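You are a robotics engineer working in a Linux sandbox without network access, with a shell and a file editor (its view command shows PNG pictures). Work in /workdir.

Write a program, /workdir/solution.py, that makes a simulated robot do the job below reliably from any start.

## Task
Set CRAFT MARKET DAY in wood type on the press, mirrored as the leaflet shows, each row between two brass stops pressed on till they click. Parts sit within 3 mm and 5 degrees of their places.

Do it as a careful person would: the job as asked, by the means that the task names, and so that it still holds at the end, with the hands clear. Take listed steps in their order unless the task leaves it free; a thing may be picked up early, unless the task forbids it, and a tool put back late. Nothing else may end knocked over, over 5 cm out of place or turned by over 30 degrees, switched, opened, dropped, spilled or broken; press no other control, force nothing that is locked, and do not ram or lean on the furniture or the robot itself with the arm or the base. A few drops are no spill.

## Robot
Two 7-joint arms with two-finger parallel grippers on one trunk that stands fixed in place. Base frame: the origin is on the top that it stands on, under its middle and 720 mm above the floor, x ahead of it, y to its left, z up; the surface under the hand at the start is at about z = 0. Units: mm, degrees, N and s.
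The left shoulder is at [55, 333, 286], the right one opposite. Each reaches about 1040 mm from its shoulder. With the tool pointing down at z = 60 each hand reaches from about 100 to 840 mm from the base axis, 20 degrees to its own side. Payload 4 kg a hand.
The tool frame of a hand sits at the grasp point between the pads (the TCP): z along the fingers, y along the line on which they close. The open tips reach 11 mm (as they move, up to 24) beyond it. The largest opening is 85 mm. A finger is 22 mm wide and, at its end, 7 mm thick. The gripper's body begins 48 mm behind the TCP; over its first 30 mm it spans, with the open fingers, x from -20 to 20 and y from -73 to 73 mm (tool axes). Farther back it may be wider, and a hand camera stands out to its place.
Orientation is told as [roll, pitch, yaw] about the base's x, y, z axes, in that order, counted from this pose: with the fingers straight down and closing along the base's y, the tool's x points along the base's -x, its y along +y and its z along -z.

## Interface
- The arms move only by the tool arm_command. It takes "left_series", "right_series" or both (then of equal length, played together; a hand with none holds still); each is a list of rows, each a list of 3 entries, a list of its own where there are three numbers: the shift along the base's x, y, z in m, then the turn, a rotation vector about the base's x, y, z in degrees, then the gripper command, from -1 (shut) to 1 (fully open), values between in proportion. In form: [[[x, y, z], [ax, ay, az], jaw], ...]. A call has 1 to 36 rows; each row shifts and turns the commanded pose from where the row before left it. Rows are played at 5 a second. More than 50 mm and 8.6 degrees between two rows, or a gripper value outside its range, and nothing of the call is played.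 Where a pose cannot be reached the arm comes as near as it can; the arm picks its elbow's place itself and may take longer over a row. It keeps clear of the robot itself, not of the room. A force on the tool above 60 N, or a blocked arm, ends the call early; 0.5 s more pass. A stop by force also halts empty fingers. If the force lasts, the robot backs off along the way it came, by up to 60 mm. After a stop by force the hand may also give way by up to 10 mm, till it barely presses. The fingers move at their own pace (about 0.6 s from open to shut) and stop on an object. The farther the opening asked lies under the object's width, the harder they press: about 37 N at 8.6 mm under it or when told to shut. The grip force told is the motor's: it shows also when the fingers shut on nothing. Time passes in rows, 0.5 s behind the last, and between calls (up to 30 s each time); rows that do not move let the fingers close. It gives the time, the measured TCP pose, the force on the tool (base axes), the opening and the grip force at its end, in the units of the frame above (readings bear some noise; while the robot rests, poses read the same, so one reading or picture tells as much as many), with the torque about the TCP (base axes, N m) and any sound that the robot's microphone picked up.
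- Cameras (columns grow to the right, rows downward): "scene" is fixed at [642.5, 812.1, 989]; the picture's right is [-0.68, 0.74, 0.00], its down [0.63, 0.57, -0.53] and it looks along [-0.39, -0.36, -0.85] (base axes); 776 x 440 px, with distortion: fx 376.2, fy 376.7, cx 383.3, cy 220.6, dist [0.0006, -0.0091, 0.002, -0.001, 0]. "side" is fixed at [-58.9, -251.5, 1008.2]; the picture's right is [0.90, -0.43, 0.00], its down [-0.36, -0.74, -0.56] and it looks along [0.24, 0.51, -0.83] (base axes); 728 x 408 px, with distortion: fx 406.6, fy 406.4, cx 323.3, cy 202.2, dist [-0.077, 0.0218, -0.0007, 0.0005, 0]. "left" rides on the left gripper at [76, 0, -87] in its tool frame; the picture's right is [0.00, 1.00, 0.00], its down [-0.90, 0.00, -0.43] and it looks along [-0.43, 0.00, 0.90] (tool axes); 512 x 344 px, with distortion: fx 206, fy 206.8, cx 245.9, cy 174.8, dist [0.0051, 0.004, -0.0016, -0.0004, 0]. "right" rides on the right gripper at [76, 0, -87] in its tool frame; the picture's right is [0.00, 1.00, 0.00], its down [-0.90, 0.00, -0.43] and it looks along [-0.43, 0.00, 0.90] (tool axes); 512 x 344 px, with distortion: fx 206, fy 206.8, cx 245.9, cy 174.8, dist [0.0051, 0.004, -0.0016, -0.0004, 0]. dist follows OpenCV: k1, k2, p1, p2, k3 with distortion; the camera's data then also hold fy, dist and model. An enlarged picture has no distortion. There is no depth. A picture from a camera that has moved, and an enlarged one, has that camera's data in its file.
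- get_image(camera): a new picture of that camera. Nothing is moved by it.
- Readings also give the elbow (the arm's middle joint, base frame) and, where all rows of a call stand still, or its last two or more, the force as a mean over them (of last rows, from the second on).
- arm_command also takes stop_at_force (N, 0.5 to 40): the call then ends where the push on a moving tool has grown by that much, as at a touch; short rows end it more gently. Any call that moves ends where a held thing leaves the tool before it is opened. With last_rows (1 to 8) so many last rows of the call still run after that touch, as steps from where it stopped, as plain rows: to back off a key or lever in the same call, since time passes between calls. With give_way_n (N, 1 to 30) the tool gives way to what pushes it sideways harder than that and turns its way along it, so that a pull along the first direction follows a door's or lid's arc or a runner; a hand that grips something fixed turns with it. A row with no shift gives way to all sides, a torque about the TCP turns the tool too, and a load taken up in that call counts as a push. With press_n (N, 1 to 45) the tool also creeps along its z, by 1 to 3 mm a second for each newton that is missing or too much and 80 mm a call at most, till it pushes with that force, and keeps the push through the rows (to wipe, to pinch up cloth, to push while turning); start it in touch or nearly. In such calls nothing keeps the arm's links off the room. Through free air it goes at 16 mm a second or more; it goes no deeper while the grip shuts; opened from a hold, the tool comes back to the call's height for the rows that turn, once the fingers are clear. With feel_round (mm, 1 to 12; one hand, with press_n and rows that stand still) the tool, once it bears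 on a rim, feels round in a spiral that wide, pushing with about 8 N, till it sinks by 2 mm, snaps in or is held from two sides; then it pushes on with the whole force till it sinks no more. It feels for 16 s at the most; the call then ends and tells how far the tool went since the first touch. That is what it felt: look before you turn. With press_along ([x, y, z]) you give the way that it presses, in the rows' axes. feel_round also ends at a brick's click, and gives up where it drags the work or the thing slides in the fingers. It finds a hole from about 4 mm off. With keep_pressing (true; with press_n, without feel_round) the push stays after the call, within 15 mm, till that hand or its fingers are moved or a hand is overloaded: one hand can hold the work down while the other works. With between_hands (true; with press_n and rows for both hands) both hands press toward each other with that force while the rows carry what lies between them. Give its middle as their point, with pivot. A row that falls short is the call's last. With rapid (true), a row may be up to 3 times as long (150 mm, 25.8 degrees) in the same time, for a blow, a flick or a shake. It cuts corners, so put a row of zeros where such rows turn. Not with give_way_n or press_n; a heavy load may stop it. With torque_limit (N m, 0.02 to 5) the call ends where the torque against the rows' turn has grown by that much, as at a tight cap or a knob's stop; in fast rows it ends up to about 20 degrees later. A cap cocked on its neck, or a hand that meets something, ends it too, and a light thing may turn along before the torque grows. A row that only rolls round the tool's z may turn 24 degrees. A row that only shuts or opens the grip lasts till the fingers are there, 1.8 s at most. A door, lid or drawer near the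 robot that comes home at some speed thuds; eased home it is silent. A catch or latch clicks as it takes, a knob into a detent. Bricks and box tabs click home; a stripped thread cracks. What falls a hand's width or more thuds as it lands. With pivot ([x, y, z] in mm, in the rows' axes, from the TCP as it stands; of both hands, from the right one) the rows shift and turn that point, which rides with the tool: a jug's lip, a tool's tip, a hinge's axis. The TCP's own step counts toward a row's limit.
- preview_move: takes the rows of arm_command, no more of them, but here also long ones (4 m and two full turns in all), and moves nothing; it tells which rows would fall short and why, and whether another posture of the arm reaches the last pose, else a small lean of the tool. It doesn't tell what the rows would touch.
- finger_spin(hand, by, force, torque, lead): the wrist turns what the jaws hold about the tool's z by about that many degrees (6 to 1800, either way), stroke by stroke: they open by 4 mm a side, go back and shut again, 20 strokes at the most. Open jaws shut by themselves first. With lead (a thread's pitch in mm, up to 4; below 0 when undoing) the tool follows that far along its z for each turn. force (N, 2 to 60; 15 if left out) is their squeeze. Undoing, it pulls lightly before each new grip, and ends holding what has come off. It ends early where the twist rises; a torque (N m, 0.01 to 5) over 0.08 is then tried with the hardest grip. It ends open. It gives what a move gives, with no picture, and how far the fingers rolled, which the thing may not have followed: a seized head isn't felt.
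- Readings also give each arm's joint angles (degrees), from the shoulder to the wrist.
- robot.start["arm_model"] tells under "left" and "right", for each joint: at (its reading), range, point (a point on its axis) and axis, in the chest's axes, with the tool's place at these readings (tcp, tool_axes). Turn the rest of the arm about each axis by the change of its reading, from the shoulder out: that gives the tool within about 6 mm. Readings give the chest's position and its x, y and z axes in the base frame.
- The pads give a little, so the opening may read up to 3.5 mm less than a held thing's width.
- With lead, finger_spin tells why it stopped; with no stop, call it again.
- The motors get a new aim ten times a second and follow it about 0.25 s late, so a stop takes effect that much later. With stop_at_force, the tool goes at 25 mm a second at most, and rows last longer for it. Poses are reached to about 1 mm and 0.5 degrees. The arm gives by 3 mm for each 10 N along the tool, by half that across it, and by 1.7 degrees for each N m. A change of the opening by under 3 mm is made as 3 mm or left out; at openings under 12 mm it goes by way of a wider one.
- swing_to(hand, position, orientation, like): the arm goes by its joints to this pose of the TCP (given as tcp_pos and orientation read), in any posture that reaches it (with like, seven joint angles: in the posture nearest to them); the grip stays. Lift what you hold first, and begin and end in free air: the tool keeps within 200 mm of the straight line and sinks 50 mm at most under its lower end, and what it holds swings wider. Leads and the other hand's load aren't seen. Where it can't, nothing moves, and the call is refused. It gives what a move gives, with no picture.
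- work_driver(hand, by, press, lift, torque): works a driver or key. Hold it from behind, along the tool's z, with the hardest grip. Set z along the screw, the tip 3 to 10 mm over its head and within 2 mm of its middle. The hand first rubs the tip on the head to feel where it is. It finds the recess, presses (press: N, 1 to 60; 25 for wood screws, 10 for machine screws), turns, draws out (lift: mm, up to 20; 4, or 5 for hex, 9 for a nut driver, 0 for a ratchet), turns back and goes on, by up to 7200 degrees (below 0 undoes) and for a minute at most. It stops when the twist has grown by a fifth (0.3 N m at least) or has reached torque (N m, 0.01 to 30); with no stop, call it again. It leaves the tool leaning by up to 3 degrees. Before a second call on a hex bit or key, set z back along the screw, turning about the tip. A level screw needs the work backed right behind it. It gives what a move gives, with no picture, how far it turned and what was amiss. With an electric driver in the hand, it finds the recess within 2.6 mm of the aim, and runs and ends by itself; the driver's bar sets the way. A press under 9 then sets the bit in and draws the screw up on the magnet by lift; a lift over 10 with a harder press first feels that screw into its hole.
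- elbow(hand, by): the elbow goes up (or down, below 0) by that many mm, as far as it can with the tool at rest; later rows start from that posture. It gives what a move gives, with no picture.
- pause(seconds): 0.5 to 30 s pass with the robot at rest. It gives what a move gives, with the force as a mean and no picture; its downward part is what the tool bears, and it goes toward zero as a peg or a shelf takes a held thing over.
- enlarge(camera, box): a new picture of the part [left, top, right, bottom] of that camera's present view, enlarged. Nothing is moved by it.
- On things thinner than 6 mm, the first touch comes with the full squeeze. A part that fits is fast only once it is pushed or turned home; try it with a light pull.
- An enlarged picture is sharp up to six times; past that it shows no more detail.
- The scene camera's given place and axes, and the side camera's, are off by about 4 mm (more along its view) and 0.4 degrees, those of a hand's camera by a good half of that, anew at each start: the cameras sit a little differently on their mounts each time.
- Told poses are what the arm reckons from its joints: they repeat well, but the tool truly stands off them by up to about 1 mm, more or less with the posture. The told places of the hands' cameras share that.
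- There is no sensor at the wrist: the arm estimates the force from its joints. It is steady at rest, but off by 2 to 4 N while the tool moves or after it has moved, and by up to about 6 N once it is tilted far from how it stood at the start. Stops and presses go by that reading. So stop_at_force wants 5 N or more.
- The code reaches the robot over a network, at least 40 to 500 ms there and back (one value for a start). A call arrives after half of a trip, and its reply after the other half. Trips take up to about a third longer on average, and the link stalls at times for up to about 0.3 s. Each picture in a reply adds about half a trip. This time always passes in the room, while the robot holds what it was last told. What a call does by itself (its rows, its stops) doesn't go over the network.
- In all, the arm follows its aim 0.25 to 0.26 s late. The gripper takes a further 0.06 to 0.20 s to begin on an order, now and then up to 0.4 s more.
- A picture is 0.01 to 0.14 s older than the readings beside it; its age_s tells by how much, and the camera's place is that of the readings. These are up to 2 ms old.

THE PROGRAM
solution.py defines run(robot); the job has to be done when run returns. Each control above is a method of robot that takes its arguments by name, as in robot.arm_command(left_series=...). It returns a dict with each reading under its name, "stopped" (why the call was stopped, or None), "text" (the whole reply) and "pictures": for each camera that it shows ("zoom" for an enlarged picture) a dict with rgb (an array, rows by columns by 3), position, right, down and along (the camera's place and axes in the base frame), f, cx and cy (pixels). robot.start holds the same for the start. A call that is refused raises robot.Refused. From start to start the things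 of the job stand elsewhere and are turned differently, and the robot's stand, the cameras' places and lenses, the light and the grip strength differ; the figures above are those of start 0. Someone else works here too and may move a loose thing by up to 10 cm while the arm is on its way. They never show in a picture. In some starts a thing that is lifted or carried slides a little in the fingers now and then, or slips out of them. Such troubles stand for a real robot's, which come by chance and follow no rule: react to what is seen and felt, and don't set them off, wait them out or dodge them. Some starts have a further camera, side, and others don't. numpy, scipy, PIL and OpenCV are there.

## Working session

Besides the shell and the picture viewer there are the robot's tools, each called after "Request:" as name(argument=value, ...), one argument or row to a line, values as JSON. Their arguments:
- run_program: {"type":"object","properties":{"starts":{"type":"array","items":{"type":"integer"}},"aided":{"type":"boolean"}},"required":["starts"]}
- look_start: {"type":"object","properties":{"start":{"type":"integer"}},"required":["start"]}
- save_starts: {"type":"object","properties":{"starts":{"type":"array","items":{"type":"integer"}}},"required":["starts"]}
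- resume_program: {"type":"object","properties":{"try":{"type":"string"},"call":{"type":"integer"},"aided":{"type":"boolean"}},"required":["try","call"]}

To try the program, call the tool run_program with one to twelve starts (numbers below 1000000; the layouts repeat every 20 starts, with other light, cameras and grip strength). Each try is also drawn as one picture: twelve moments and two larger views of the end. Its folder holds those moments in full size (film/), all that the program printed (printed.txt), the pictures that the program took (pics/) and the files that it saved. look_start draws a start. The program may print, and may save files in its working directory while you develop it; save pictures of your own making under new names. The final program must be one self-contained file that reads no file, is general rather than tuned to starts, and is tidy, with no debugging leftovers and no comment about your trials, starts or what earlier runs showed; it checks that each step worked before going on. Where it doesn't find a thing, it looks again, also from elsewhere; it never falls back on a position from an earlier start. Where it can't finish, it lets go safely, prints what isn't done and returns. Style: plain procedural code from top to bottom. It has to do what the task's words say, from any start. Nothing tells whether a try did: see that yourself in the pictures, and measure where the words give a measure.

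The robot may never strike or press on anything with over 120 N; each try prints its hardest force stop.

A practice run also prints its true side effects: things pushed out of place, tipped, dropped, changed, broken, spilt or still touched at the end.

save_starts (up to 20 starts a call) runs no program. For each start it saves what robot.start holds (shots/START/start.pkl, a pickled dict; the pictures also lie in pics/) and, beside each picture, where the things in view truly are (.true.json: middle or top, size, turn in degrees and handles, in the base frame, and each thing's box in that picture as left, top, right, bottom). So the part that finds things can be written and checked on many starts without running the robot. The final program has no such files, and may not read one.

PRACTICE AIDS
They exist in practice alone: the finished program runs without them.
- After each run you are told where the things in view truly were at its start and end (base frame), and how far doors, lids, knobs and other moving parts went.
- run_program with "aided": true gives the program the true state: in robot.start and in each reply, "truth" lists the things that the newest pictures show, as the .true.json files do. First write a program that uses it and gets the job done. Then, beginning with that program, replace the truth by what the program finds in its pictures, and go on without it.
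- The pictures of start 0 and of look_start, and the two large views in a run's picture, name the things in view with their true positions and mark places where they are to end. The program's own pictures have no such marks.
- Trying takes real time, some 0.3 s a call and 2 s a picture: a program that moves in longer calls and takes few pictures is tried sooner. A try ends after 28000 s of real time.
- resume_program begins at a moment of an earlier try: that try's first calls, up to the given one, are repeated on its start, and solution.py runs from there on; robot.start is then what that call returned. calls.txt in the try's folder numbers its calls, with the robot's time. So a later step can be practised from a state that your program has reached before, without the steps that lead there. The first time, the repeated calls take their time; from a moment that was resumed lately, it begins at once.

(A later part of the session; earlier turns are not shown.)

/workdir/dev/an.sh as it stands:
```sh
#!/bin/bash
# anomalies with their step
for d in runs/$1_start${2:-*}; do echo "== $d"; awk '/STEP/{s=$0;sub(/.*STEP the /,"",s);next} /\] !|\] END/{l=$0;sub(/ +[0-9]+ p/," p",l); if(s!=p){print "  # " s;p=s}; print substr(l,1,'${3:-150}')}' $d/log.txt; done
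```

```bash
cd /workdir; for s in 41 42; do dev/an.sh 018 $s 130 | awk '!/preview/ && !/travel/ && !/stray/' | head -42; tail -8 runs/018_start$s/log.txt | cut -c1-200; done
```

```text
== runs/018_start41
  # right stop of MARKET
[ 142.7 p17] ! doubt stop
[ 142.7 p17] ! picked False 27.9 [0. 0. 0. 0. 0. 0.]
  # C of CRAFT
[ 223.5 p24] !   play left [-5. 70. 88. -4. 10.  0.] [-1.1, 0.8, -1.1] 8.4 ['stopped in row 23 (left hand): the held thing left th
[ 226.9 p24] ! carry False
[ 226.9 p24] ! deliver None
[ 226.9 p24] ! free_hand False [66. 72. 88. -0. 10.  0.]
[ 251.2 p29] !match_any ['C'] [-75.  62.  22.] [26, 27, 28] ('C', array([306.9, 366.9,  35.4]), 9, np.float64(1.0))
[ 251.2 p29] !plan relay C right 3.09 50.8 [ 3.  0. 28.  0. 10.  0.] [-65.  64.  52.  -5.   9.   9.] [243.  40.  31.   0.  10.  -0
  # R of CRAFT
[ 319.2 p35] !   play right [318.  61.  86. -91.  -0.   0.] [0.8, 1.3, -0.7] 20.8 ['stopped in row 4 (right hand): the held thing 
[ 322.5 p35] ! carry False
[ 322.5 p35] ! deliver None
[ 322.5 p35] ! free_hand False [32. 71. 85.  0. -0.  0.]
  # F of CRAFT
[ 492.4 p59] ! slid [ 0.22 -0.53 -0.25 -0.   -0.26  0.04] in hand [-3.35  0.2   2.94  0.19  2.8  -0.03]
  # A of MARKET
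[ 588.6 p71] ! seat_letter False
[ 596.4 p73] ! seat_letter False
[ 604.4 p75] ! seat_letter False
[ 612.0 p77] ! seat_letter False
[ 613.1 p77] ! deliver None
[ 613.1 p77] ! free_hand True [44. -1. 88. -0. 31. -1.]
  # A of DAY
[ 837.9 p104] !plan relay A left 4.01 39 [  0.   5.  29. -90. -20.   0.] [ 263. -128.   29.  -97.  -20.   -0.] [240.  45.  29. -90
  # Y of DAY
  # left stop of CRAFT
[ 997.5 p121] ! sight failed
[ 999.0 p123] ! sight failed
[1000.5 p125] ! sight failed
[1002.0 p127] ! sight failed
[1003.4 p127] ! deliver None
[1003.4 p127] ! free_hand True [-93.  73.  88.  -0.  -0.   0.]
[1056.2 p133] ! take_back the A of MARKET
  # A of MARKET
[1056.2 p133] !plan relay A right 2.57 50.8 [-1.  0. 25.  0. -5.  0.] [39.  0. 47. -0. -1. -1.] [239.  40.  28.   0.  -5.   0.]
[1083.7 p134] !plan relay R right 2.46 50.8 [ 0.  0. 25.  0.  0.  0.] [ 5. -0. 46. -0.  1.  1.] [ 160. -200.   28.    0.    0.    
[1104.5 p135] !plan relay K right 3.13 50.8 [ 0.  0. 25.  0.  0.  0.] [-30.   0.  46.  -0.   0.   0.] [240. 120.  28.  30.   0.   
[1125.3 p136] !plan relay E right 2.96 50.8 [ 1.  0. 25.  0.  5.  0.] [-62.   1.  45.  -0.   5.  -0.] [  81. -279.   28.   30.    
[1129.9 p136] ! can_deliver False
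[1479.1 1088 p187]  scan [-189.   -3.   22.] True ['stop'] 2 [[-191.0, -3.0], [-191.0, -3.0], [-193.0, -3.0], [-189.0, -3.0], [-210.0, 28.0], [751.0, -25.0], [32.0, 71.0], [185.0, 248.0], [66.0, 72.0]
[1479.1 1088 p187] !match_any ['stop'] [-189.   -3.   22.] [184, 185, 186] ('stop', array([236.9, 490.4,  17.9]), 94, np.float64(0.6))
[1479.1 1088 p187] ! picked False 27.9 [-0.  0.  0.  0.  0.  0.]
[1479.1 1088 p187] STEP the left stop of CRAFT
[1479.1 1089 p187] !stray stop [-187.  -10.   18.  -99.   48.   90.] lean 94 low 7.5
[1479.1 1089 p187] !plan relay stop left 6.32 20 [19.  0. 26.  0. 45.  0.] [-207.    9.   34.  -73.  -46.   26.] [-256.   31.   29. -150.   45.    0.]
[1486.0 1092 p187]    travel left [-361.   95.  310.  -40.    0.    0.] True [-33.  18.  24.  86.  -7.  78.   7.] 
[1486.0 1092 p187] END
== runs/018_start42
  # F of CRAFT
[ 290.2 p33] !   play left [179.  13.  85. 167.   0.  -0.] [0.4, -1.4, 0.0] 16.8 ['stopped in row 12 (left hand): the held thing l
[ 292.9 p33] ! carry False
[ 292.9 p33] ! deliver None
[ 292.9 p33] ! free_hand False [ -38.   71.   86. -180.    0.    0.]
  # A of MARKET
[ 410.8 p52] ! doubt A
[ 424.4 p53] ! picked False 58.9 [0. 0. 0. 0. 0. 0.]
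  # E of MARKET
[ 532.0 p66] !   play left [ 241.   56.   88. -157.   11.    0.] [-0.2, -1.9, -0.8] 8.4 ['stopped in row 6 (left hand): the held t
[ 537.5 p66] ! carry False
[ 537.5 p66] ! deliver None
[ 537.5 p66] ! free_hand False [-65.   0.  88. 180.  10.  -0.]
[ 652.7 p85] ! take_back the A of MARKET
  # A of MARKET
[ 652.7 p85] !plan relay A right 2.58 50.8 [ 2.  0. 25.  0. 10.  0.] [43.  0. 46. -0. -0. -2.] [282.  -0.  28.  -0.  10.   0.]
[ 683.8 p86] !plan relay R right 2.66 50.8 [ 1.  0. 25.  0.  5.  0.] [ 6. -0. 44.  0.  5.  0.] [ 201. -200.   28.   -0.    5.    0
[ 704.1 p87] !plan relay K left 3.16 37 [  0.   4.  33. -90. -10.   0.] [-31.   4.  51. -90. -10.  -0.] [-240.   84.   36.  -90.  
  # D of DAY
[ 906.3 p112] ! seat_letter False
  # A of DAY
[ 947.1 p118] ! seat_letter False
[ 953.2 p120] ! seat_letter False
[ 961.0 p122] ! seat_letter False
[ 968.5 p124] ! seat_letter False
[ 969.5 p124] ! deliver None
[ 969.5 p124] ! free_hand True [ 10. -72.  89.   1.  48.   0.]
  # Y of DAY
[1056.9 p134] ! picked False 58.4 [ 0.  0.  0.  0.  0. -0.]
[1056.9 p134] !plan relay Y left 3.32 50.8 [ 0.  0. 25.  0.  0.  0.] [-274.  -97.   24.   33.    0.    0.] [240.  40.  25.  -0.   
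[1134.1 p139] END
[1112.6  856 p138]     play right {'stop_at_force': 8} [-0.68  0.26  0.52] [0.8, 0.0, 3.0] 50.8 []
[1114.6  858 p139]     fit [ 0.89  0.67 -0.79  0.37 -0.08  0.08] 0.75
[1114.6  858 p139]     fit [-0.48  0.01  0.1   0.38  0.49  0.1 ] 0.95
[1114.6  858 p139]   in_place Y True [-0.48  0.01  0.1   0.38  0.49  0.1 ]
[1120.2  860 p139]    travel right [ 895.  141.  310. -120.    0.    0.] True [  8.  23.  58.  87. -20.  81.  21.] 
[1130.8  866 p139]     elbow {'hand': 'left', 'by': 163.43914075194175} [-80.0, 621.9, 554.8] [54.1, 468.1, 683.0] None
[1134.1  866 p139]    travel left [-384.  -82.  310.  -20.    0.    0.] True [ -90.   20.  -28.   85. -171.  -78.  171.] 
[1134.1  866 p139] END
```

```bash
cd /workdir && wc -l src/*.py dev/hooks.py && cat build.sh && cat src/s1_base.py src/s2_fit.py
```

```text
  194 src/s1_base.py
  164 src/s2_fit.py
  161 src/s3_find.py
  105 src/s3b_any.py
  240 src/s4_plan.py
   97 src/s5_move.py
  109 src/s6_prep.py
  133 src/s7_track.py
  159 src/s8_grip.py
  292 src/s9_hand.py
  111 src/sa_main.py
   94 dev/hooks.py
 1859 total
#!/bin/bash
cd /workdir; cat src/s*.py "$@" > solution.py; python3 -m py_compile solution.py && wc -l solution.py
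"""Sets CRAFT MARKET DAY in wood type on the press, each row between two brass stops.

Lengths are in mm and angles in degrees; a pose is a 4 x 4 matrix. In the press's frame x runs to
the right and y toward the roller, from the table under the middle of the middle bar. A part's frame
lies in the middle of its underside, and a letter's y points to the top of its glyph.
"""
import functools
import itertools
import math
from types import SimpleNamespace as Record

import cv2
import numpy as np
from scipy.optimize import least_squares
from scipy.spatial.transform import Rotation

# ---------------------------------------------------------------- the things of the job

ROWS = (("CRAFT", 72.0), ("MARKET", 0.0), ("DAY", -72.0))
STOP = "stop"
WIDTH = dict(F=25, E=27, T=29, C=31, R=33, D=35, K=37, A=39, Y=41, M=46, stop=20)
LENGTH, SHOULDER, TYPE_HEIGHT, STOP_HEIGHT = 50.8, 20.3, 23.3, 14.0
BED, BAR_TOP, STOP_SEAT, PIN_TOP, PLAY = 20.0, 24.0, 24.6, 33.0, 0.4
LEAFLET_LEAN = 25.5
# Outlines of the mirrored glyphs as seen from above; a second outline is a hole.
GLYPHS = {
    "C": [[(-7.3, 23), (-13.5, 16.9), (-13.5, 8.4), (-5.4, 8.4), (-5.4, 15.2), (5.4, 15.2), (5.4, -15.2),
           (-5.4, -15.2), (-5.4, -8.4), (-13.5, -8.4), (-13.5, -16.9), (-7.3, -23), (7.3, -23),
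           (13.5, -16.9), (13.5, 16.9), (7.3, 23)]],
    "R": [[(-8.3, 23), (-14.5, 16.9), (-14.5, 1.6), (-8.4, -4.5), (-5, -4.5), (-14.4, -23), (-5.6, -23),
           (4.3, -4.5), (6.4, -4.5), (6.4, -23), (14.5, -23), (14.5, 23)],
          [(6.4, 15.2), (6.4, 3.2), (-6.3, 3.2), (-6.3, 15.2)]],
    "A": [[(-5.3, 23), (-17.5, -23), (-9, -23), (-6.2, -14), (6.2, -14), (9, -23), (17.5, -23), (5.3, 23)],
          [(0, 9.4), (4.3, -6.6), (-4.3, -6.6)]],
    "F": [[(-10.4, 23), (-10.4, 15.2), (2.4, 15.2), (2.4, 3.9), (-7.4, 3.9), (-7.4, -3.9), (2.4, -3.9),
           (2.4, -23), (10.5, -23), (10.5, 23)]],
    "T": [[(12.5, 23), (-12.5, 23), (-12.5, 15.5), (-4.2, 15.5), (-4.2, -23), (4.2, -23), (4.2, 15.5),
           (12.5, 15.5)]],
    "M": [[(-21, 23), (-21, -23), (-12.9, -23), (-12.9, 9.7), (-3.8, -13.7), (3.8, -13.7), (12.9, 9.7),
           (12.9, -23), (21, -23), (21, 23), (10, 23), (0, -3), (-10, 23)]],
    "K": [[(-16.2, 23), (-2.9, 2), (-16.4, -23), (-6.6, -23), (3, -6.5), (8.4, -6.5), (8.4, -23), (16.5, -23),
           (16.5, 23), (8.4, 23), (8.4, 3.6), (6.8, 3.6), (-6.3, 23)]],
    "E": [[(-11.5, 23), (-11.5, 15.2), (3.4, 15.2), (3.4, 3.9), (-8.2, 3.9), (-8.2, -3.9), (3.4, -3.9),
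           (3.4, -15.2), (-11.5, -15.2), (-11.5, -23), (11.5, -23), (11.5, 23)]],
    "D": [[(-9.4, 23), (-15.5, 16.9), (-15.5, -16.9), (-9.4, -23), (15.5, -23), (15.5, 23)],
          [(-7.4, 15.2), (7.4, 15.2), (7.4, -15.2), (-7.4, -15.2)]],
    "Y": [[(18.5, 23), (9.9, 23), (0, 5.8), (-9.9, 23), (-18.5, 23), (-4.6, -3), (-4.6, -23), (4.6, -23),
           (4.6, -3)]],
}
# A row fills the room between its two stops, which gives the places of the pins.
PINS = [(side * (sum(WIDTH[c] + PLAY for c in word) + PLAY + WIDTH[STOP]) / 2, y)
        for side in (1, -1) for word, y in ROWS]


class Trouble(Exception):
    """A step did not work out."""


# ---------------------------------------------------------------- poses

DOWN = np.diag([-1.0, 1.0, -1.0, 1.0])
inv = np.linalg.inv
norm = np.linalg.norm


def shift(x=0.0, y=0.0, z=0.0):
    pose = np.eye(4)
    pose[:3, 3] = x, y, z
    return pose


def turn(x=0.0, y=0.0, z=0.0):
    pose = np.eye(4)
    pose[:3, :3] = cv2.Rodrigues(np.radians([x, y, z]))[0]
    return pose


def nudge(six):
    return shift(*six[:3]) @ turn(*six[3:])


def six_of(pose):
    return np.r_[pose[:3, 3], Rotation.from_matrix(pose[:3, :3]).as_rotvec(degrees=True)]


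def apply(pose, points):
    return np.asarray(points, float) @ pose[:3, :3].T + pose[:3, 3]


def apart(a, b):
    """The level distance between two poses."""
    return norm((a - b)[:2, 3])


def yaw_of(pose):
    return math.degrees(math.atan2(pose[1, 0], pose[0, 0]))


def lean_of(pose):
    return math.degrees(math.acos(np.clip(pose[2, 2], -1, 1)))


def wrap(angle):
    return (angle + 180) % 360 - 180


def corners(xs, ys, zs):
    return np.array(list(itertools.product(xs, ys, zs)), float)


def ring(radius, z, count=32):
    a = np.linspace(0, 2 * np.pi, count, endpoint=False)
    return np.c_[radius * np.cos(a), radius * np.sin(a), np.full(count, z)]


def body_of(kind):
    """The corners of a part's body."""
    if kind == STOP:
        return np.vstack([ring(10, 0.4), ring(10, STOP_HEIGHT - 0.8), ring(9.2, STOP_HEIGHT)])
    return corners((-WIDTH[kind] / 2, WIDTH[kind] / 2), (-LENGTH / 2, LENGTH / 2), (0, SHOULDER))


def hull_of(kind):
    """The corners of a part with its glyph."""
    face = [] if kind == STOP else [(x, y, TYPE_HEIGHT) for x, y in GLYPHS[kind][0]]
    return np.array([*body_of(kind), *face])


def middle_of(kind):
    return shift(z=(STOP_HEIGHT if kind == STOP else TYPE_HEIGHT - 1) / 2)


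def lowest(kind, pose):
    return apply(pose, hull_of(kind))[:, 2].min()


def resting(kind, turned):
    """The pose of a part that is turned in this way and rests on the origin."""
    pose = turned @ inv(middle_of(kind))
    return shift(z=-round(lowest(kind, pose))) @ pose


# ---------------------------------------------------------------- the shape of the robot

HANDS = ("left", "right")
CAMERA = shift(76, 0, -87) @ turn(y=-25.4) @ turn(z=90)
UPPER_ARM, FOREARM, HAND_LENGTH = 421.0, 314.0, 310.0
SHORTEST, LONGEST = 243.0, 733.0


def tip_of(opening):
    """How far the fingertips reach beyond the TCP."""
    return 0.96 * math.sqrt(57.15 ** 2 - (opening / 2 - 5) ** 2) - 30.4


def gripper_prisms(opening):
    """The gripper as prisms along the tool's x: half length, outline in y and z, spacing of test points."""
    y, tip = opening / 2, tip_of(opening)
    knuckle = (61 + 0.12 * opening, -62 - 0.25 * opening)
    finger = [(11, [(y, tip), (y + 7.5, tip), (y + 7.5, tip - 38), (y, tip - 38)], 5),
              (9, [(y + 7, tip - 5), (y + 14, tip - 12), (y + 14, tip - 40), (y + 7, tip - 40)], 8),
              (14, [(y + 3, tip - 35), (y + 17, tip - 35), (y + 32, tip - 46), (y + 32, tip - 58), (y, tip - 52)], 9),
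              (20, [(y - 2, tip - 46), (y + 12, tip - 50), (22, -80), (6, -76)], 15),
              (14, [(y + 20, tip - 56), (y + 32, tip - 56), knuckle, (34, -92), (26, -80)], 15)]
    other = [(half, [(-a, b) for a, b in outline], step) for half, outline, step in finger]
    return finger + other + [(21, [(-32, -66), (32, -66), (38, -95), (-38, -95)], 15)]


def gripper_blocks(opening):
    return [np.array([(x, y, z) for x in (-half, half) for y, z in outline])
            for half, outline, _ in gripper_prisms(opening)]


def balls(points, radius=0.0):
    return np.c_[points, np.full(len(points), radius)]


@functools.lru_cache(maxsize=None)
def hand_shape(opening):
    """The hand as groups of balls (x, y, z, radius) in the tool's frame."""
    groups = []
    for half, outline, step in gripper_prisms(opening):
        rim = np.vstack([np.linspace(a, b, math.ceil(math.dist(a, b) / step), endpoint=False)
                         for a, b in zip(outline, outline[1:] + outline[:1])])
        points = [(x, y, z) for x in np.linspace(-half, half, math.ceil(2 * half / step) + 1) for y, z in rim]
        groups.append(balls(points, 0.0 if step < 9 else 2.0))
    camera = balls(corners((70, 88), (-12, 0, 12), (-105, -88)), 16)
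    plug = balls(corners((-46,), (-12, 0, 12), (-130, -115, -100)), 12)
    fin = balls(corners((40, 58), (-28, 0, 28), (-162,)), 28)
    body = balls(corners((0,), (0,), np.arange(-115, -300, -22)), 48)
    return (np.vstack(groups[0:2] + groups[5:7]), np.vstack(groups[2:5] + groups[7:]),
            np.vstack([camera, plug, fin, body, balls([(0, 0, -HAND_LENGTH)], 72)]))


# ---------------------------------------------------------------- fitting outlines to pictures

# Colour weights that are higher on the inner side of an edge than on its outer side.
BRIGHT, WARM, BRASS, YELLOW, RED, NOT_YELLOW, EITHER = range(7)
CONTRASTS = np.array([(0.33, 0.33, 0.33), (1, 0, -1), (1.3, -0.8, -0.5), (0.5, 0.5, -1), (1, -1, 0),
                      (-0.15, -1, 0.8), (0.33, 0.33, 0.33)], np.float32)


def picture_from(shot, mount=np.eye(4), balance=1.0):
    told = np.eye(4)
    told[:3] = np.stack([shot["right"], shot["down"], shot["along"], shot["position"]], axis=1)
    told[:3, :3] = Rotation.from_matrix(told[:3, :3]).as_matrix()
    rgb = np.asarray(shot["rgb"], np.float32) * np.float32(balance)
    return Record(rgb=rgb, told=told, pose=told @ mount, dist=shot.get("dist"),
                  focal=np.array([shot["f"], shot.get("fy", shot["f"])]),
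                  centre=np.array([shot["cx"], shot["cy"]]), free=np.ones(rgb.shape[:2], np.uint8))


def project(pic, points):
    """Pixels of points in the base frame; those far outside the view land far outside the picture."""
    local = apply(inv(pic.pose), points)
    xy = np.clip(local[..., :2] / np.maximum(local[..., 2:], 1.0), -20, 20)
    if pic.dist is not None:
        k1, k2, p1, p2, k3 = pic.dist
        x, y = xy[..., 0], xy[..., 1]
        r = np.minimum(x * x + y * y, 2.5)
        xy = xy * (1 + k1 * r + k2 * r * r + k3 * r ** 3)[..., None] + np.stack(
            [2 * p1 * x * y + p2 * (r + 2 * x * x), p1 * (r + 2 * y * y) + 2 * p2 * x * y], axis=-1)
    return xy * pic.focal + pic.centre


def sample(image, pixels, border=cv2.BORDER_REPLICATE):
    return cv2.remap(image, pixels.astype(np.float32), None, cv2.INTER_LINEAR, borderMode=border)


def cover(pic, blocks, grow=2):
    """A copy of the picture in which what lies behind these convex blocks counts as unseen."""
    hidden = np.zeros_like(pic.free)
    for block in blocks:
        if apply(inv(pic.pose), block)[:, 2].max() > 1:
            cv2.fillConvexPoly(hidden, cv2.convexHull(np.int32(np.round(project(pic, block)))), 1)
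    hidden = cv2.dilate(hidden, np.ones((2 * grow + 1, 2 * grow + 1), np.uint8))
    return Record(**{**vars(pic), "free": pic.free & (1 - hidden)})


def edges_round(points, contrast):
    """Edges are rows of start, end and contrast; the inner side lies to the left."""
    points = np.asarray(points, float)
    return np.c_[points, np.roll(points, -1, axis=0), np.full(len(points), contrast)]


def silhouette(pic, pose, body, contrast):
    hull = cv2.convexHull(np.float32(project(pic, apply(pose, body))), clockwise=True, returnPoints=False)
    return edges_round(body[hull[:, 0]], contrast)


def part_edges(kind):
    def edges_of(pic, pose):
        eye = apply(inv(pose), pic.pose[:3, 3])
        if kind == STOP:
            end = ring(9.2, STOP_HEIGHT) if eye[2] > STOP_HEIGHT / 2 else ring(9.6, 0)
            return np.vstack([silhouette(pic, pose, body_of(kind), BRASS), edges_round(end, EITHER)])
        if eye[2] < TYPE_HEIGHT:
            return silhouette(pic, pose, hull_of(kind), WARM)
        edges = [silhouette(pic, pose, body_of(kind), WARM)]
        for outline in GLYPHS[kind]:
            face = edges_round(np.c_[outline, np.full(len(outline), TYPE_HEIGHT)], NOT_YELLOW)
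            wall_seen = np.cross(face[:, 3:6] - face[:, :3], eye - face[:, :3])[:, 2] < 0
            face[wall_seen, 2] = face[wall_seen, 5] = SHOULDER
            edges.append(face)
        return np.vstack(edges)
    return edges_of


def press_edges(parts=()):
    """The edges of the bars, the pins and the red mark, or of the parts (kind, pose on the press) that hide them."""
    def edges_of(pic, pose):
        pin = np.vstack([ring(3, BAR_TOP, 12), ring(3, PIN_TOP - 1, 12), ring(2, PIN_TOP, 12)])
        edges = [edges_round([(-40, -111, BED), (40, -111, BED), (40, -104, BED), (-40, -104, BED)], RED)]
        edges += [silhouette(pic, pose, pin + (x, y, 0), YELLOW) for x, y in PINS
                  if all(apart(place, shift(x, y)) > 8 for _, place in parts)]
        for _, y in ROWS:
            taken = sorted(place[0, 3] + side * (WIDTH[kind] / 2 + 6) for kind, place in parts for side in (-1, 1)
                           if abs(place[1, 3] - y) < 20)
            for x0, x1 in [(-148, taken[0]), (taken[-1], 148)] if taken else [(-148, 148)]:
                bar = np.c_[(x0, x1, x1, x0), y + 3.4 * np.array((-1, -1, 1, 1)), np.full(4, BAR_TOP - 0.3)]
                edges.append(edges_round(bar, BRIGHT)[::2])
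        for kind, place in parts:
            own = part_edges(kind)(pic, pose @ place)
            own = own if kind == STOP else own[own[:, 6] != WARM]
            edges.append(np.c_[apply(place, own[:, :3]), apply(place, own[:, 3:6]), own[:, 6]])
        return np.vstack(edges)
    return edges_of


def edge_profiles(pic, pose, edges, reach):
    """For points along the edges: the contrast across the edge, and how the six motions move them."""
    ends = project(pic, apply(pose, edges[:, :6].reshape(-1, 2, 3)))
    counts = np.clip(norm(ends[:, 1] - ends[:, 0], axis=1) / 5, 1, 60).astype(int)
    along = np.concatenate([(np.arange(n) + 0.5) / n for n in counts])[:, None]
    edges = np.repeat(edges, counts, axis=0)
    points = edges[:, :3] + along * (edges[:, 3:6] - edges[:, :3])
    pixels = project(pic, apply(pose, points))
    tangent = project(pic, apply(pose, points + 0.01 * (edges[:, 3:6] - edges[:, :3]))) - pixels
    seen = sample(pic.free, pixels[None], cv2.BORDER_CONSTANT)[0] > 0
    if seen.sum() < 8:
        return None
    points, pixels, tangent, contrast = points[seen], pixels[seen], tangent[seen], edges[seen, 6].astype(int)
    tangent /= norm(tangent, axis=1, keepdims=True) + 1e-9
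    outward = np.c_[-tangent[:, 1], tangent[:, 0]]
    steps = np.arange(-2 * reach - 3, 2 * reach + 4)[None, :, None] / 2
    line = pixels[:, None] + steps * outward[:, None]
    colour = sum(sample(pic.rgb, line + s * tangent[:, None]) for s in (-1.2, 0, 1.2)) / 3
    light = cv2.blur(colour.mean(2), (15, 1))[:, 3:-3]
    value = np.einsum("nsc,nc->ns", colour, CONTRASTS[contrast])
    drop = (value[:, :-6] + value[:, 1:-5] + value[:, 2:-4] - value[:, 4:-2] - value[:, 5:-1] - value[:, 6:]) / 3
    drop[contrast == EITHER] = abs(drop[contrast == EITHER])
    drop *= np.clip(130 / (light + 15), 0.9, 2.6)
    motions = [((project(pic, apply(pose @ nudge(0.01 * unit), points)) - pixels) * outward).sum(1) / 0.01
               for unit in np.eye(6)]
    return drop, np.stack(motions, axis=1), contrast


def fit(pic, pose, edges_of, spread, search=()):
    """Moves a pose till its edges lie on those of the picture.

    spread tells how far each of the six motions may be off; search lists (motion, range, step) to try
    first. Gives the pose and the share of the visible edges that the picture bears out.
    """
    first = pose
    if search:
        tries = np.zeros((1, 6))
        for motion, span, step in search:
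            tries = (tries[:, None] + np.arange(-span, span + 1e-6, step)[:, None] * np.eye(6)[motion]).reshape(-1, 6)
        found = edge_profiles(pic, pose, edges_of(pic, pose), 40)
        if found is None:
            return pose, 0.0
        drop, motions, _ = found
        coarse = max(step * np.percentile(abs(motions[:, motion]), 80) for motion, _, step in search)
        gain = cv2.dilate(np.float32(np.tanh(np.maximum(drop, 0) / 25)), np.ones((1, 2 * int(coarse) + 1)))
        index = np.clip(np.round(2 * tries @ motions.T).astype(int) + 80, 0, 160)
        pose = pose @ nudge(tries[gain[np.arange(len(gain)), index].sum(1).argmax()])
    share = 0.0
    for reach in (6, 6, 4, 4, 3, 2, 2):
        found = edge_profiles(pic, pose, edges_of(pic, pose), reach)
        if found is None:
            return pose, 0.0
        drop, motions, _ = found
        rows, offsets = np.arange(len(drop)), np.arange(-2 * reach, 2 * reach + 1) / 2
        best = np.clip((drop * np.exp(-0.5 * (offsets / reach) ** 2)).argmax(1), 1, len(offsets) - 2)
        before, peak, after = (drop[rows, best + k] for k in (-1, 0, 1))
        miss = offsets[best] + np.clip(0.25 * (after - before) / np.maximum(2 * peak - before - after, 1e-3), -1, 1)
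        trust = np.clip((peak - 4) / 20, 0, 1)
        prior, so_far, step = np.diag(1 / np.square(spread)), six_of(inv(first) @ pose), np.zeros(6)
        for scale in (reach, reach / 2, reach / 3, reach / 3):
            weight = trust / (1 + ((miss - motions @ step) / scale) ** 2) ** 2
            step = np.linalg.solve(motions.T @ (weight[:, None] * motions) + prior,
                                   motions.T @ (weight * miss) - prior @ so_far)
        pose = pose @ nudge(step)
        near = max(1.3, 0.6 * np.median(norm(motions[:, :3], axis=1)))
        share = float(np.mean((peak > 8) & (abs(miss - motions @ step) < near)))
    return pose, share
```

```bash
cd /workdir && cat src/s3_find.py src/s3b_any.py
```

```text
# ---------------------------------------------------------------- finding things

def plan_view(pic, pose, xs, ys):
    """The picture laid onto the plane of a pose, and where that plane is in sight."""
    x, y = np.meshgrid(xs, ys)
    pixels = project(pic, apply(pose, np.stack([x, y, 0 * x], axis=-1)))
    return sample(pic.rgb, pixels), sample(pic.free, pixels, cv2.BORDER_CONSTANT) > 0


def greenness(rgb):
    """Near 1 on the bench's green top, near -1 on everything else."""
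    return np.tanh(((rgb[..., 1] - np.maximum(rgb[..., 0], rgb[..., 2])) / (rgb[..., 1] + 10) - 0.06) * 25)


def tones(rgb):
    """Brightness and two colour differences, less their local mean."""
    red, green, blue = cv2.split(np.log(np.float32(rgb) + 12))
    return cv2.merge([0.12 * (red + green + blue), green - (red + blue) / 2, 0.7 * (blue - red)])


def press_sketch():
    sketch = np.full((440, 440, 3), (75, 105, 75), np.uint8)
    steel = (205, 200, 195)
    patches = [(-172, 172, -118, 200, (45, 60, 90)), (-150, 150, -113, 112, (90, 88, 88)),
               (-165, -151, -115, 140, steel), (151, 165, -115, 140, steel),
               (-40, 40, -111, -104, (190, 60, 60)), (-150, 150, 160, 200, (50, 48, 50))]
    for x0, x1, y0, y1, colour in patches + [(-148, 148, int(y) - 4, int(y) + 4, steel) for _, y in ROWS]:
        sketch[220 + y0:220 + y1, 220 + x0:220 + x1] = colour
    return sketch


def find_press(pics):
    """The press's rough pose, and by what factor it matches better than the next best guess."""
    xs, ys = np.arange(-300, 1050, 2.5), np.arange(-950, 950, 2.5)
    size, plan = (len(xs) // 2, len(ys) // 2), 0
    for pic in pics:
        rgb, seen = plan_view(pic, shift(z=BAR_TOP), xs, ys)
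        tone = cv2.resize(tones(rgb), size, interpolation=cv2.INTER_AREA)
        seen = cv2.resize(np.float32(seen), size)
        mean = cv2.GaussianBlur(tone * seen[..., None], (0, 0), 8) / (cv2.GaussianBlur(seen, (0, 0), 8)[..., None] + 1e-3)
        plan = plan + np.clip(tone - mean, -0.3, 0.3) * seen[..., None]
    sketch, matches = press_sketch(), []
    for yaw in range(0, 360, 3):
        turned = cv2.warpAffine(sketch, cv2.getRotationMatrix2D((220, 220), -yaw, 1), (440, 440), borderValue=(75, 105, 75))
        tone = cv2.resize(tones(turned), (88, 88), interpolation=cv2.INTER_AREA)
        tone -= cv2.GaussianBlur(tone, (0, 0), 8)
        _, score, _, (i, j) = cv2.minMaxLoc(cv2.matchTemplate(plan, tone, cv2.TM_CCORR))
        matches.append((score / (tone * tone).sum(), yaw, xs[2 * i] + 219, ys[2 * j] + 219))
    score, yaw, x, y = max(matches)
    rival = max(match[0] for match in matches if abs(wrap(match[1] - yaw)) > 20)
    return shift(x, y) @ turn(z=yaw), score / max(rival, 1e-6)


def find_leaflet(pics, press):
    """The pose of the middle of the leaflet's foot, and how well the pictures agree with it."""
    greens = [np.float32(greenness(pic.rgb)) * pic.free for pic in pics]
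    best = np.array([0.0, 210.0, 0.0])
    for spans, steps, edge in (((720, 132, 24), (16, 12, 4), 14), ((24, 15, 4), (4, 3, 1), 7)):
        foot = np.linspace(-210 + edge, 210 - edge, 11)
        board = np.vstack([corners(foot, (0,), (edge,)), corners(foot[[0, -1]], (0,), (50, 100)),
                           corners(foot[::5], (0,), (150, 280))])
        points = np.vstack([apply(turn(x=-LEAFLET_LEAN), board), corners(foot, (-edge,), (0,)),
                            corners((-210 - edge, 210 + edge), (-edge, 0, edge), (0,))])
        wanted = np.r_[-np.ones(len(board)), np.ones(len(points) - len(board))]
        tries = best + corners(*(np.arange(-span, span + 1, step) for span, step in zip(spans, steps)))
        cos, sin = np.cos(np.radians(tries[:, 2:])), np.sin(np.radians(tries[:, 2:]))
        x, y, z = points.T
        spots = apply(press, np.stack([tries[:, :1] + cos * x - sin * y, tries[:, 1:2] + sin * x + cos * y, z + 0 * cos], axis=-1))
        votes = np.array([sample(green, project(pic, spots), cv2.BORDER_CONSTANT) for pic, green in zip(pics, greens)])
        # One sight of the bench behind a point outweighs sights of things that stand before it.
        green = np.where(votes > 0, 3 * votes, votes).sum(0) / (np.where(votes > 0, 3, 1) * abs(votes)).sum(0).clip(0.5)
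        scores = green @ wanted / len(wanted)
        best = tries[scores.argmax()]
    return press @ shift(*best[:2]) @ turn(z=best[2]), scores.max()


PATCH = np.arange(-37, 38, 2.0)


@functools.lru_cache(maxsize=None)
def letter_patterns():
    """For each letter at each yaw: its label, its wood as a pattern, the pattern's extent, and its block."""
    def filled(outlines, yaw):
        canvas = np.zeros((8 * len(PATCH),) * 2, np.uint8)
        turned = [np.array(outline) @ turn(z=yaw)[:2, :2].T for outline in outlines]
        cv2.fillPoly(canvas, [np.int32(np.round(4 * (outline + 38) - 0.5)) for outline in turned], 255)
        return cv2.resize(canvas, (len(PATCH),) * 2, interpolation=cv2.INTER_AREA).ravel() / np.float32(255)

    labels, patterns, extents, blocks = list(itertools.product(GLYPHS, range(0, 360, 6))), [], [], []
    for kind, yaw in labels:
        block, extent = (filled([np.array([(1, 1), (-1, 1), (-1, -1), (1, -1)]) * (WIDTH[kind] / 2 + rim, LENGTH / 2 + rim)], yaw)
                         for rim in (0, 2))
        wood = block - filled(GLYPHS[kind], yaw)
        pattern = extent * (wood - wood @ extent / extent.sum())
        patterns.append(pattern / math.sqrt(pattern @ wood))
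        extents.append(extent)
        blocks.append(block / block.sum())
    return labels, np.array(patterns).T, np.array(extents).T, np.array(blocks).T


def match_letter(pic, spot, reach=18):
    """The letter that lies face up near a spot (a level pose on what bears it), or None."""
    labels, patterns, extents, blocks = letter_patterns()
    grid = np.arange(PATCH[0] - reach, PATCH[-1] + reach + 1, 2.0)
    rgb, seen = plan_view(pic, spot @ shift(z=TYPE_HEIGHT - 1), np.repeat(grid, 2) + np.tile((-0.5, 0.5), len(grid)),
                          np.repeat(grid, 2) + np.tile((-0.5, 0.5), len(grid)))
    rgb = cv2.resize(rgb * seen[..., None], (len(grid),) * 2, interpolation=cv2.INTER_AREA)
    yellow, warm = (np.lib.stride_tricks.sliding_window_view(image, (len(PATCH),) * 2).reshape(-1, len(PATCH) ** 2)
                    for image in (rgb @ CONTRASTS[YELLOW], np.clip((rgb[..., 0] - rgb[..., 1]) / 8, 0, 1)))
    variation = yellow ** 2 @ extents - (yellow @ extents) ** 2 / extents.sum(0)
    scores = (yellow @ patterns) / np.sqrt(np.maximum(variation, 0) + 2000) + warm @ blocks - 1
    found = []
    for column in np.argsort(-scores.max(0))[:12]:
        (kind, yaw), index = labels[column], scores[:, column].argmax()
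        if scores[index, column] > 0.3 and all(kind != other.kind or abs(wrap(yaw - other.yaw)) > 30 for other in found):
            row, col = divmod(index, reach + 1)
            pose = spot @ shift(2 * col - reach, 2 * row - reach) @ turn(z=yaw)
            pose, share = fit(pic, pose, part_edges(kind), (3, 3, 1, 0.3, 0.3, 4), [(0, 3, 1), (1, 3, 1), (5, 4, 2)])
            found.append(Record(kind=kind, yaw=yaw, pose=pose, share=share, score=scores[index, column] + share))
    best = max(found, key=lambda part: part.score, default=None)
    return best if best and best.share > 0.7 and best.score > 1.2 else None


def match_stop(pic, spot, reach=8):
    """The stop that stands near a spot, or None."""
    pose, share = fit(pic, spot, part_edges(STOP), (4, 4, 1, 0.3, 0.3, 0.01), [(0, reach, 1), (1, reach, 1)])
    rim = project(pic, apply(pose, silhouette(pic, pose, body_of(STOP), BRASS)[:, :3]))[None]
    beyond = rim + 0.45 * (rim - rim.mean(1))
    bench = np.mean((greenness(sample(pic.rgb, beyond)) > 0) | (sample(pic.free, beyond) == 0))
    centre, top = (sample(pic.rgb, project(pic, apply(pose, ring(radius, STOP_HEIGHT)))[None])[0].mean(1) for radius in (1.2, 6))
    hole_up = centre.mean() < 0.75 * np.percentile(top, 15)
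    fits = share > 0.58 and share + 0.4 * bench > 0.92 and not hole_up
    return Record(kind=STOP, pose=pose, share=share) if fits else None


def share_in_sight(pic, part):
    outline = silhouette(pic, part.pose, body_of(part.kind), WARM)
    points = np.linspace(outline[:, :3], outline[:, 3:6], 4, endpoint=False)
    return sample(pic.free, project(pic, apply(part.pose, points)), cv2.BORDER_CONSTANT).mean()


def find_parts(pic, bench, known):
    """The parts that lie face up on the bench beside the known blocks."""
    xs, ys = np.arange(-700, 701, 2.0), np.arange(-350, 461, 2.0)
    rgb, seen = plan_view(cover(pic, known, 1), bench @ shift(z=15), xs, ys)
    something = cv2.morphologyEx(np.uint8(seen & (greenness(rgb) < 0)), cv2.MORPH_CLOSE, np.ones((2, 2)))
    depth = 2 * cv2.GaussianBlur(cv2.distanceTransform(something, cv2.DIST_L2, 5), (0, 0), 1.5)
    rows, cols = np.nonzero((depth == cv2.dilate(depth, np.ones((13, 13)))) & (depth > 4) & (depth < 36))
    parts = []
    for row, col in sorted(zip(rows, cols), key=lambda cell: -depth[cell]):
        spot = bench @ shift(xs[col], ys[row])
        round_it = sample(pic.rgb, project(pic, apply(spot, ring(55, 10)))[None])
        if any(distance(part_solid(part), spot[:3, 3]) < 8 for part in parts) or np.mean(greenness(round_it) > 0) < 0.2:
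            continue
        part = match_stop(pic, spot) if depth[row, col] < 13 else None
        part = part or (match_letter(pic, spot) if depth[row, col] > 8 else None)
        if part and share_in_sight(pic, part) > 0.8 and all(apart(part.pose, other.pose) > 18 for other in parts):
            parts.append(part)
    return parts


# ---------------------------------------------------------------- finding a part that lies anyhow

@functools.lru_cache(maxsize=None)
def skin_of(kind):
    """Points all over a part, their normals times their area, and their tone: 1 if light, -1 if dark."""
    if kind == STOP:
        wall = np.vstack([ring(10, z, 18) for z in (1.75, 5.25, 8.75, 12.25)])
        disc = np.vstack([ring(radius, 0, count) for radius, count in ((1.7, 4), (5, 12), (8.3, 20))])
        points = np.vstack([wall, disc, disc + (0, 0, STOP_HEIGHT)])
        normals = np.vstack([1.22 * wall * (1, 1, 0), 0 * disc + (0, 0, -8.7), 0 * disc + (0, 0, 8.7)])
        return points, normals, np.where(norm(points, axis=1) < 3, -1.0, 1.0)
    size = np.array([WIDTH[kind], LENGTH, TYPE_HEIGHT - 1])
    counts = np.round(size / 3.7).astype(int)
    points, normals = [], []
    for axis, side in itertools.product(range(3), (-1, 1)):
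        grid = [(np.arange(n) + 0.5) / n - 0.5 if k != axis else (side / 2,) for k, n in enumerate(counts)]
        points.append(apply(middle_of(kind), corners(*grid) * size))
        normals.append(np.tile(side * np.eye(3)[axis] * size.prod() / size[axis] / len(points[-1]), (len(points[-1]), 1)))
    points, normals = np.vstack(points), np.vstack(normals)
    inked = [normal[2] > 0 and sum(cv2.pointPolygonTest(np.float32(outline), (x, y), False) > 0 for outline in GLYPHS[kind]) == 1
             for (x, y, _), normal in zip(points, normals)]
    return points, normals, np.where(inked, -1.0, 1.0)


def colour_votes(pic, known):
    """For each pixel: whether it shows some part beside the known blocks, and whether that is light or dark."""
    red, green, blue = cv2.split(cv2.GaussianBlur(pic.rgb, (0, 0), 1.2))
    light = (red + green + blue) / 3 + 15
    redness, yellowness = (red - green) / light, ((red + green) / 2 - blue) / light
    warm = np.tanh(20 * np.minimum(redness + yellowness / 4 - 0.13, 0.65 - redness)) * pic.free
    tone = np.tanh(12 * (yellowness - redness - 0.1)) * np.maximum(warm, 0)
    return cv2.merge([np.where(cover(pic, known, 1).free, warm, np.minimum(warm, 0)), tone])


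def likeness(views, kind, poses):
    """For each pose: the area over which the pictures (each with its votes) look like the part, less where they don't."""
    points, normals, tones_wanted = skin_of(kind)
    total = 0
    for pic, votes in views:
        local = inv(pic.pose) @ poses
        axes = local[:, :3, :3].transpose(0, 2, 1)
        places = points @ axes + local[:, None, :3, 3]
        depth = np.maximum(places[..., 2], 1)
        area = np.maximum(-(places * (normals @ axes)).sum(-1), 0) / depth ** 3 * np.median(local[:, 2, 3]) ** 2
        found = sample(votes, places[..., :2] / depth[..., None] * pic.focal + pic.centre, cv2.BORDER_CONSTANT)
        total = total + (area * (found[..., 0] + 0.6 * tones_wanted * found[..., 1])).sum(1)
    return total / len(views)


def likeliest(views, kind, poses, spread):
    """Improves guesses of a part's pose by trial, dropping the poorer ones; gives the best and its likeness."""
    chance, middle = np.random.default_rng(0), middle_of(kind)
    for scale in 0.78 ** np.arange(9):
        count = max(700 // len(poses), 10)
        changes = chance.normal(size=(len(poses), count, 6)) * spread * scale
        changes[:, 0] = 0
        moves = np.tile(np.eye(4), (len(poses), count, 1, 1))
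        moves[..., :3, :3] = Rotation.from_rotvec(changes[..., 3:].reshape(-1, 3), degrees=True).as_matrix().reshape(-1, count, 3, 3)
        moves[..., :3, 3] = changes[..., :3]
        tries = (poses @ middle)[:, None] @ moves @ inv(middle)
        scores = likeness(views, kind, tries.reshape(-1, 4, 4)).reshape(-1, count)
        order = np.argsort(-scores.max(1))[:max(len(poses) * 3 // 5, 2)]
        poses = tries[order, scores.argmax(1)[order]]
    return poses[0], scores.max()


def odd_spots(pic, known):
    """Places where something the size and colour of a part lies beside the known blocks, the likeliest first."""
    xs, ys = np.arange(-450, 1000, 2.0), np.arange(-1000, 1000, 2.0)
    x, y = np.meshgrid(xs, ys)
    places = np.stack([x, y, 0 * x + 22], axis=-1)
    warm, tone = cv2.split(sample(colour_votes(pic, known), project(pic, places), cv2.BORDER_CONSTANT))
    light, dark = (np.float32((warm > 0.3) & (side * tone > 0)) for side in (1, -1))
    score = cv2.GaussianBlur(light, (0, 0), 3.5) - 2.5 * cv2.GaussianBlur(dark, (0, 0), 20)
    peaks = (score == cv2.dilate(score, np.ones((35, 35)))) & (score > 0.25) & (norm(places - pic.pose[:3, 3], axis=-1) < 450)
    return list(places[peaks][np.argsort(-score[peaks])])


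def match_anyhow(pics, known, kinds, spot):
    """The part of one of these kinds that lies near a spot on any of its sides, or None."""
    views = [(pic, colour_votes(pic, known)) for pic in pics]
    places = corners(spot[0] + np.arange(-40, 41, 3), spot[1] + np.arange(-40, 41, 3), np.arange(8, 60, 3))
    found = []
    for kind in set(kinds):
        score = 0
        for pic, votes in views:
            size = (6 if kind == STOP else 13) * pic.focal[0] / norm(spot - pic.pose[:3, 3])
            score = score + sample(cv2.GaussianBlur(votes[..., 0], (0, 0), size), project(pic, places)[None])[0]
        sides = [turn(), turn(y=90), turn(y=180)] + ([] if kind == STOP else [turn(y=-90), turn(x=90), turn(x=-90)])
        for side in sides:
            guesses = [shift(*places[score.argmax()]) @ turn(z=yaw) @ side @ inv(middle_of(kind)) for yaw in range(0, 360, 15)]
            pose, score_there = likeliest(views, kind, np.array(guesses), (3, 3, 3, 7, 7, 7))
            found.append((score_there, kind, pose))
    parts = []
    for score, kind, pose in sorted(found, key=lambda guess: -guess[0])[:4]:
        shares = []
        for pic in pics * 2:
            pose, share = fit(pic, pose, part_edges(kind), (0.5, 0.5, 0.5, 2, 2, 2))
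            shares.append(share)
        share = np.mean(shares[len(pics):])
        parts.append(Record(kind=kind, pose=pose, share=share, range=np.inf, score=share + score / max(guess[0] for guess in found)))
    best = max(parts, key=lambda part: part.score, default=None)
    return best if best and best.share > 0.55 else None
```

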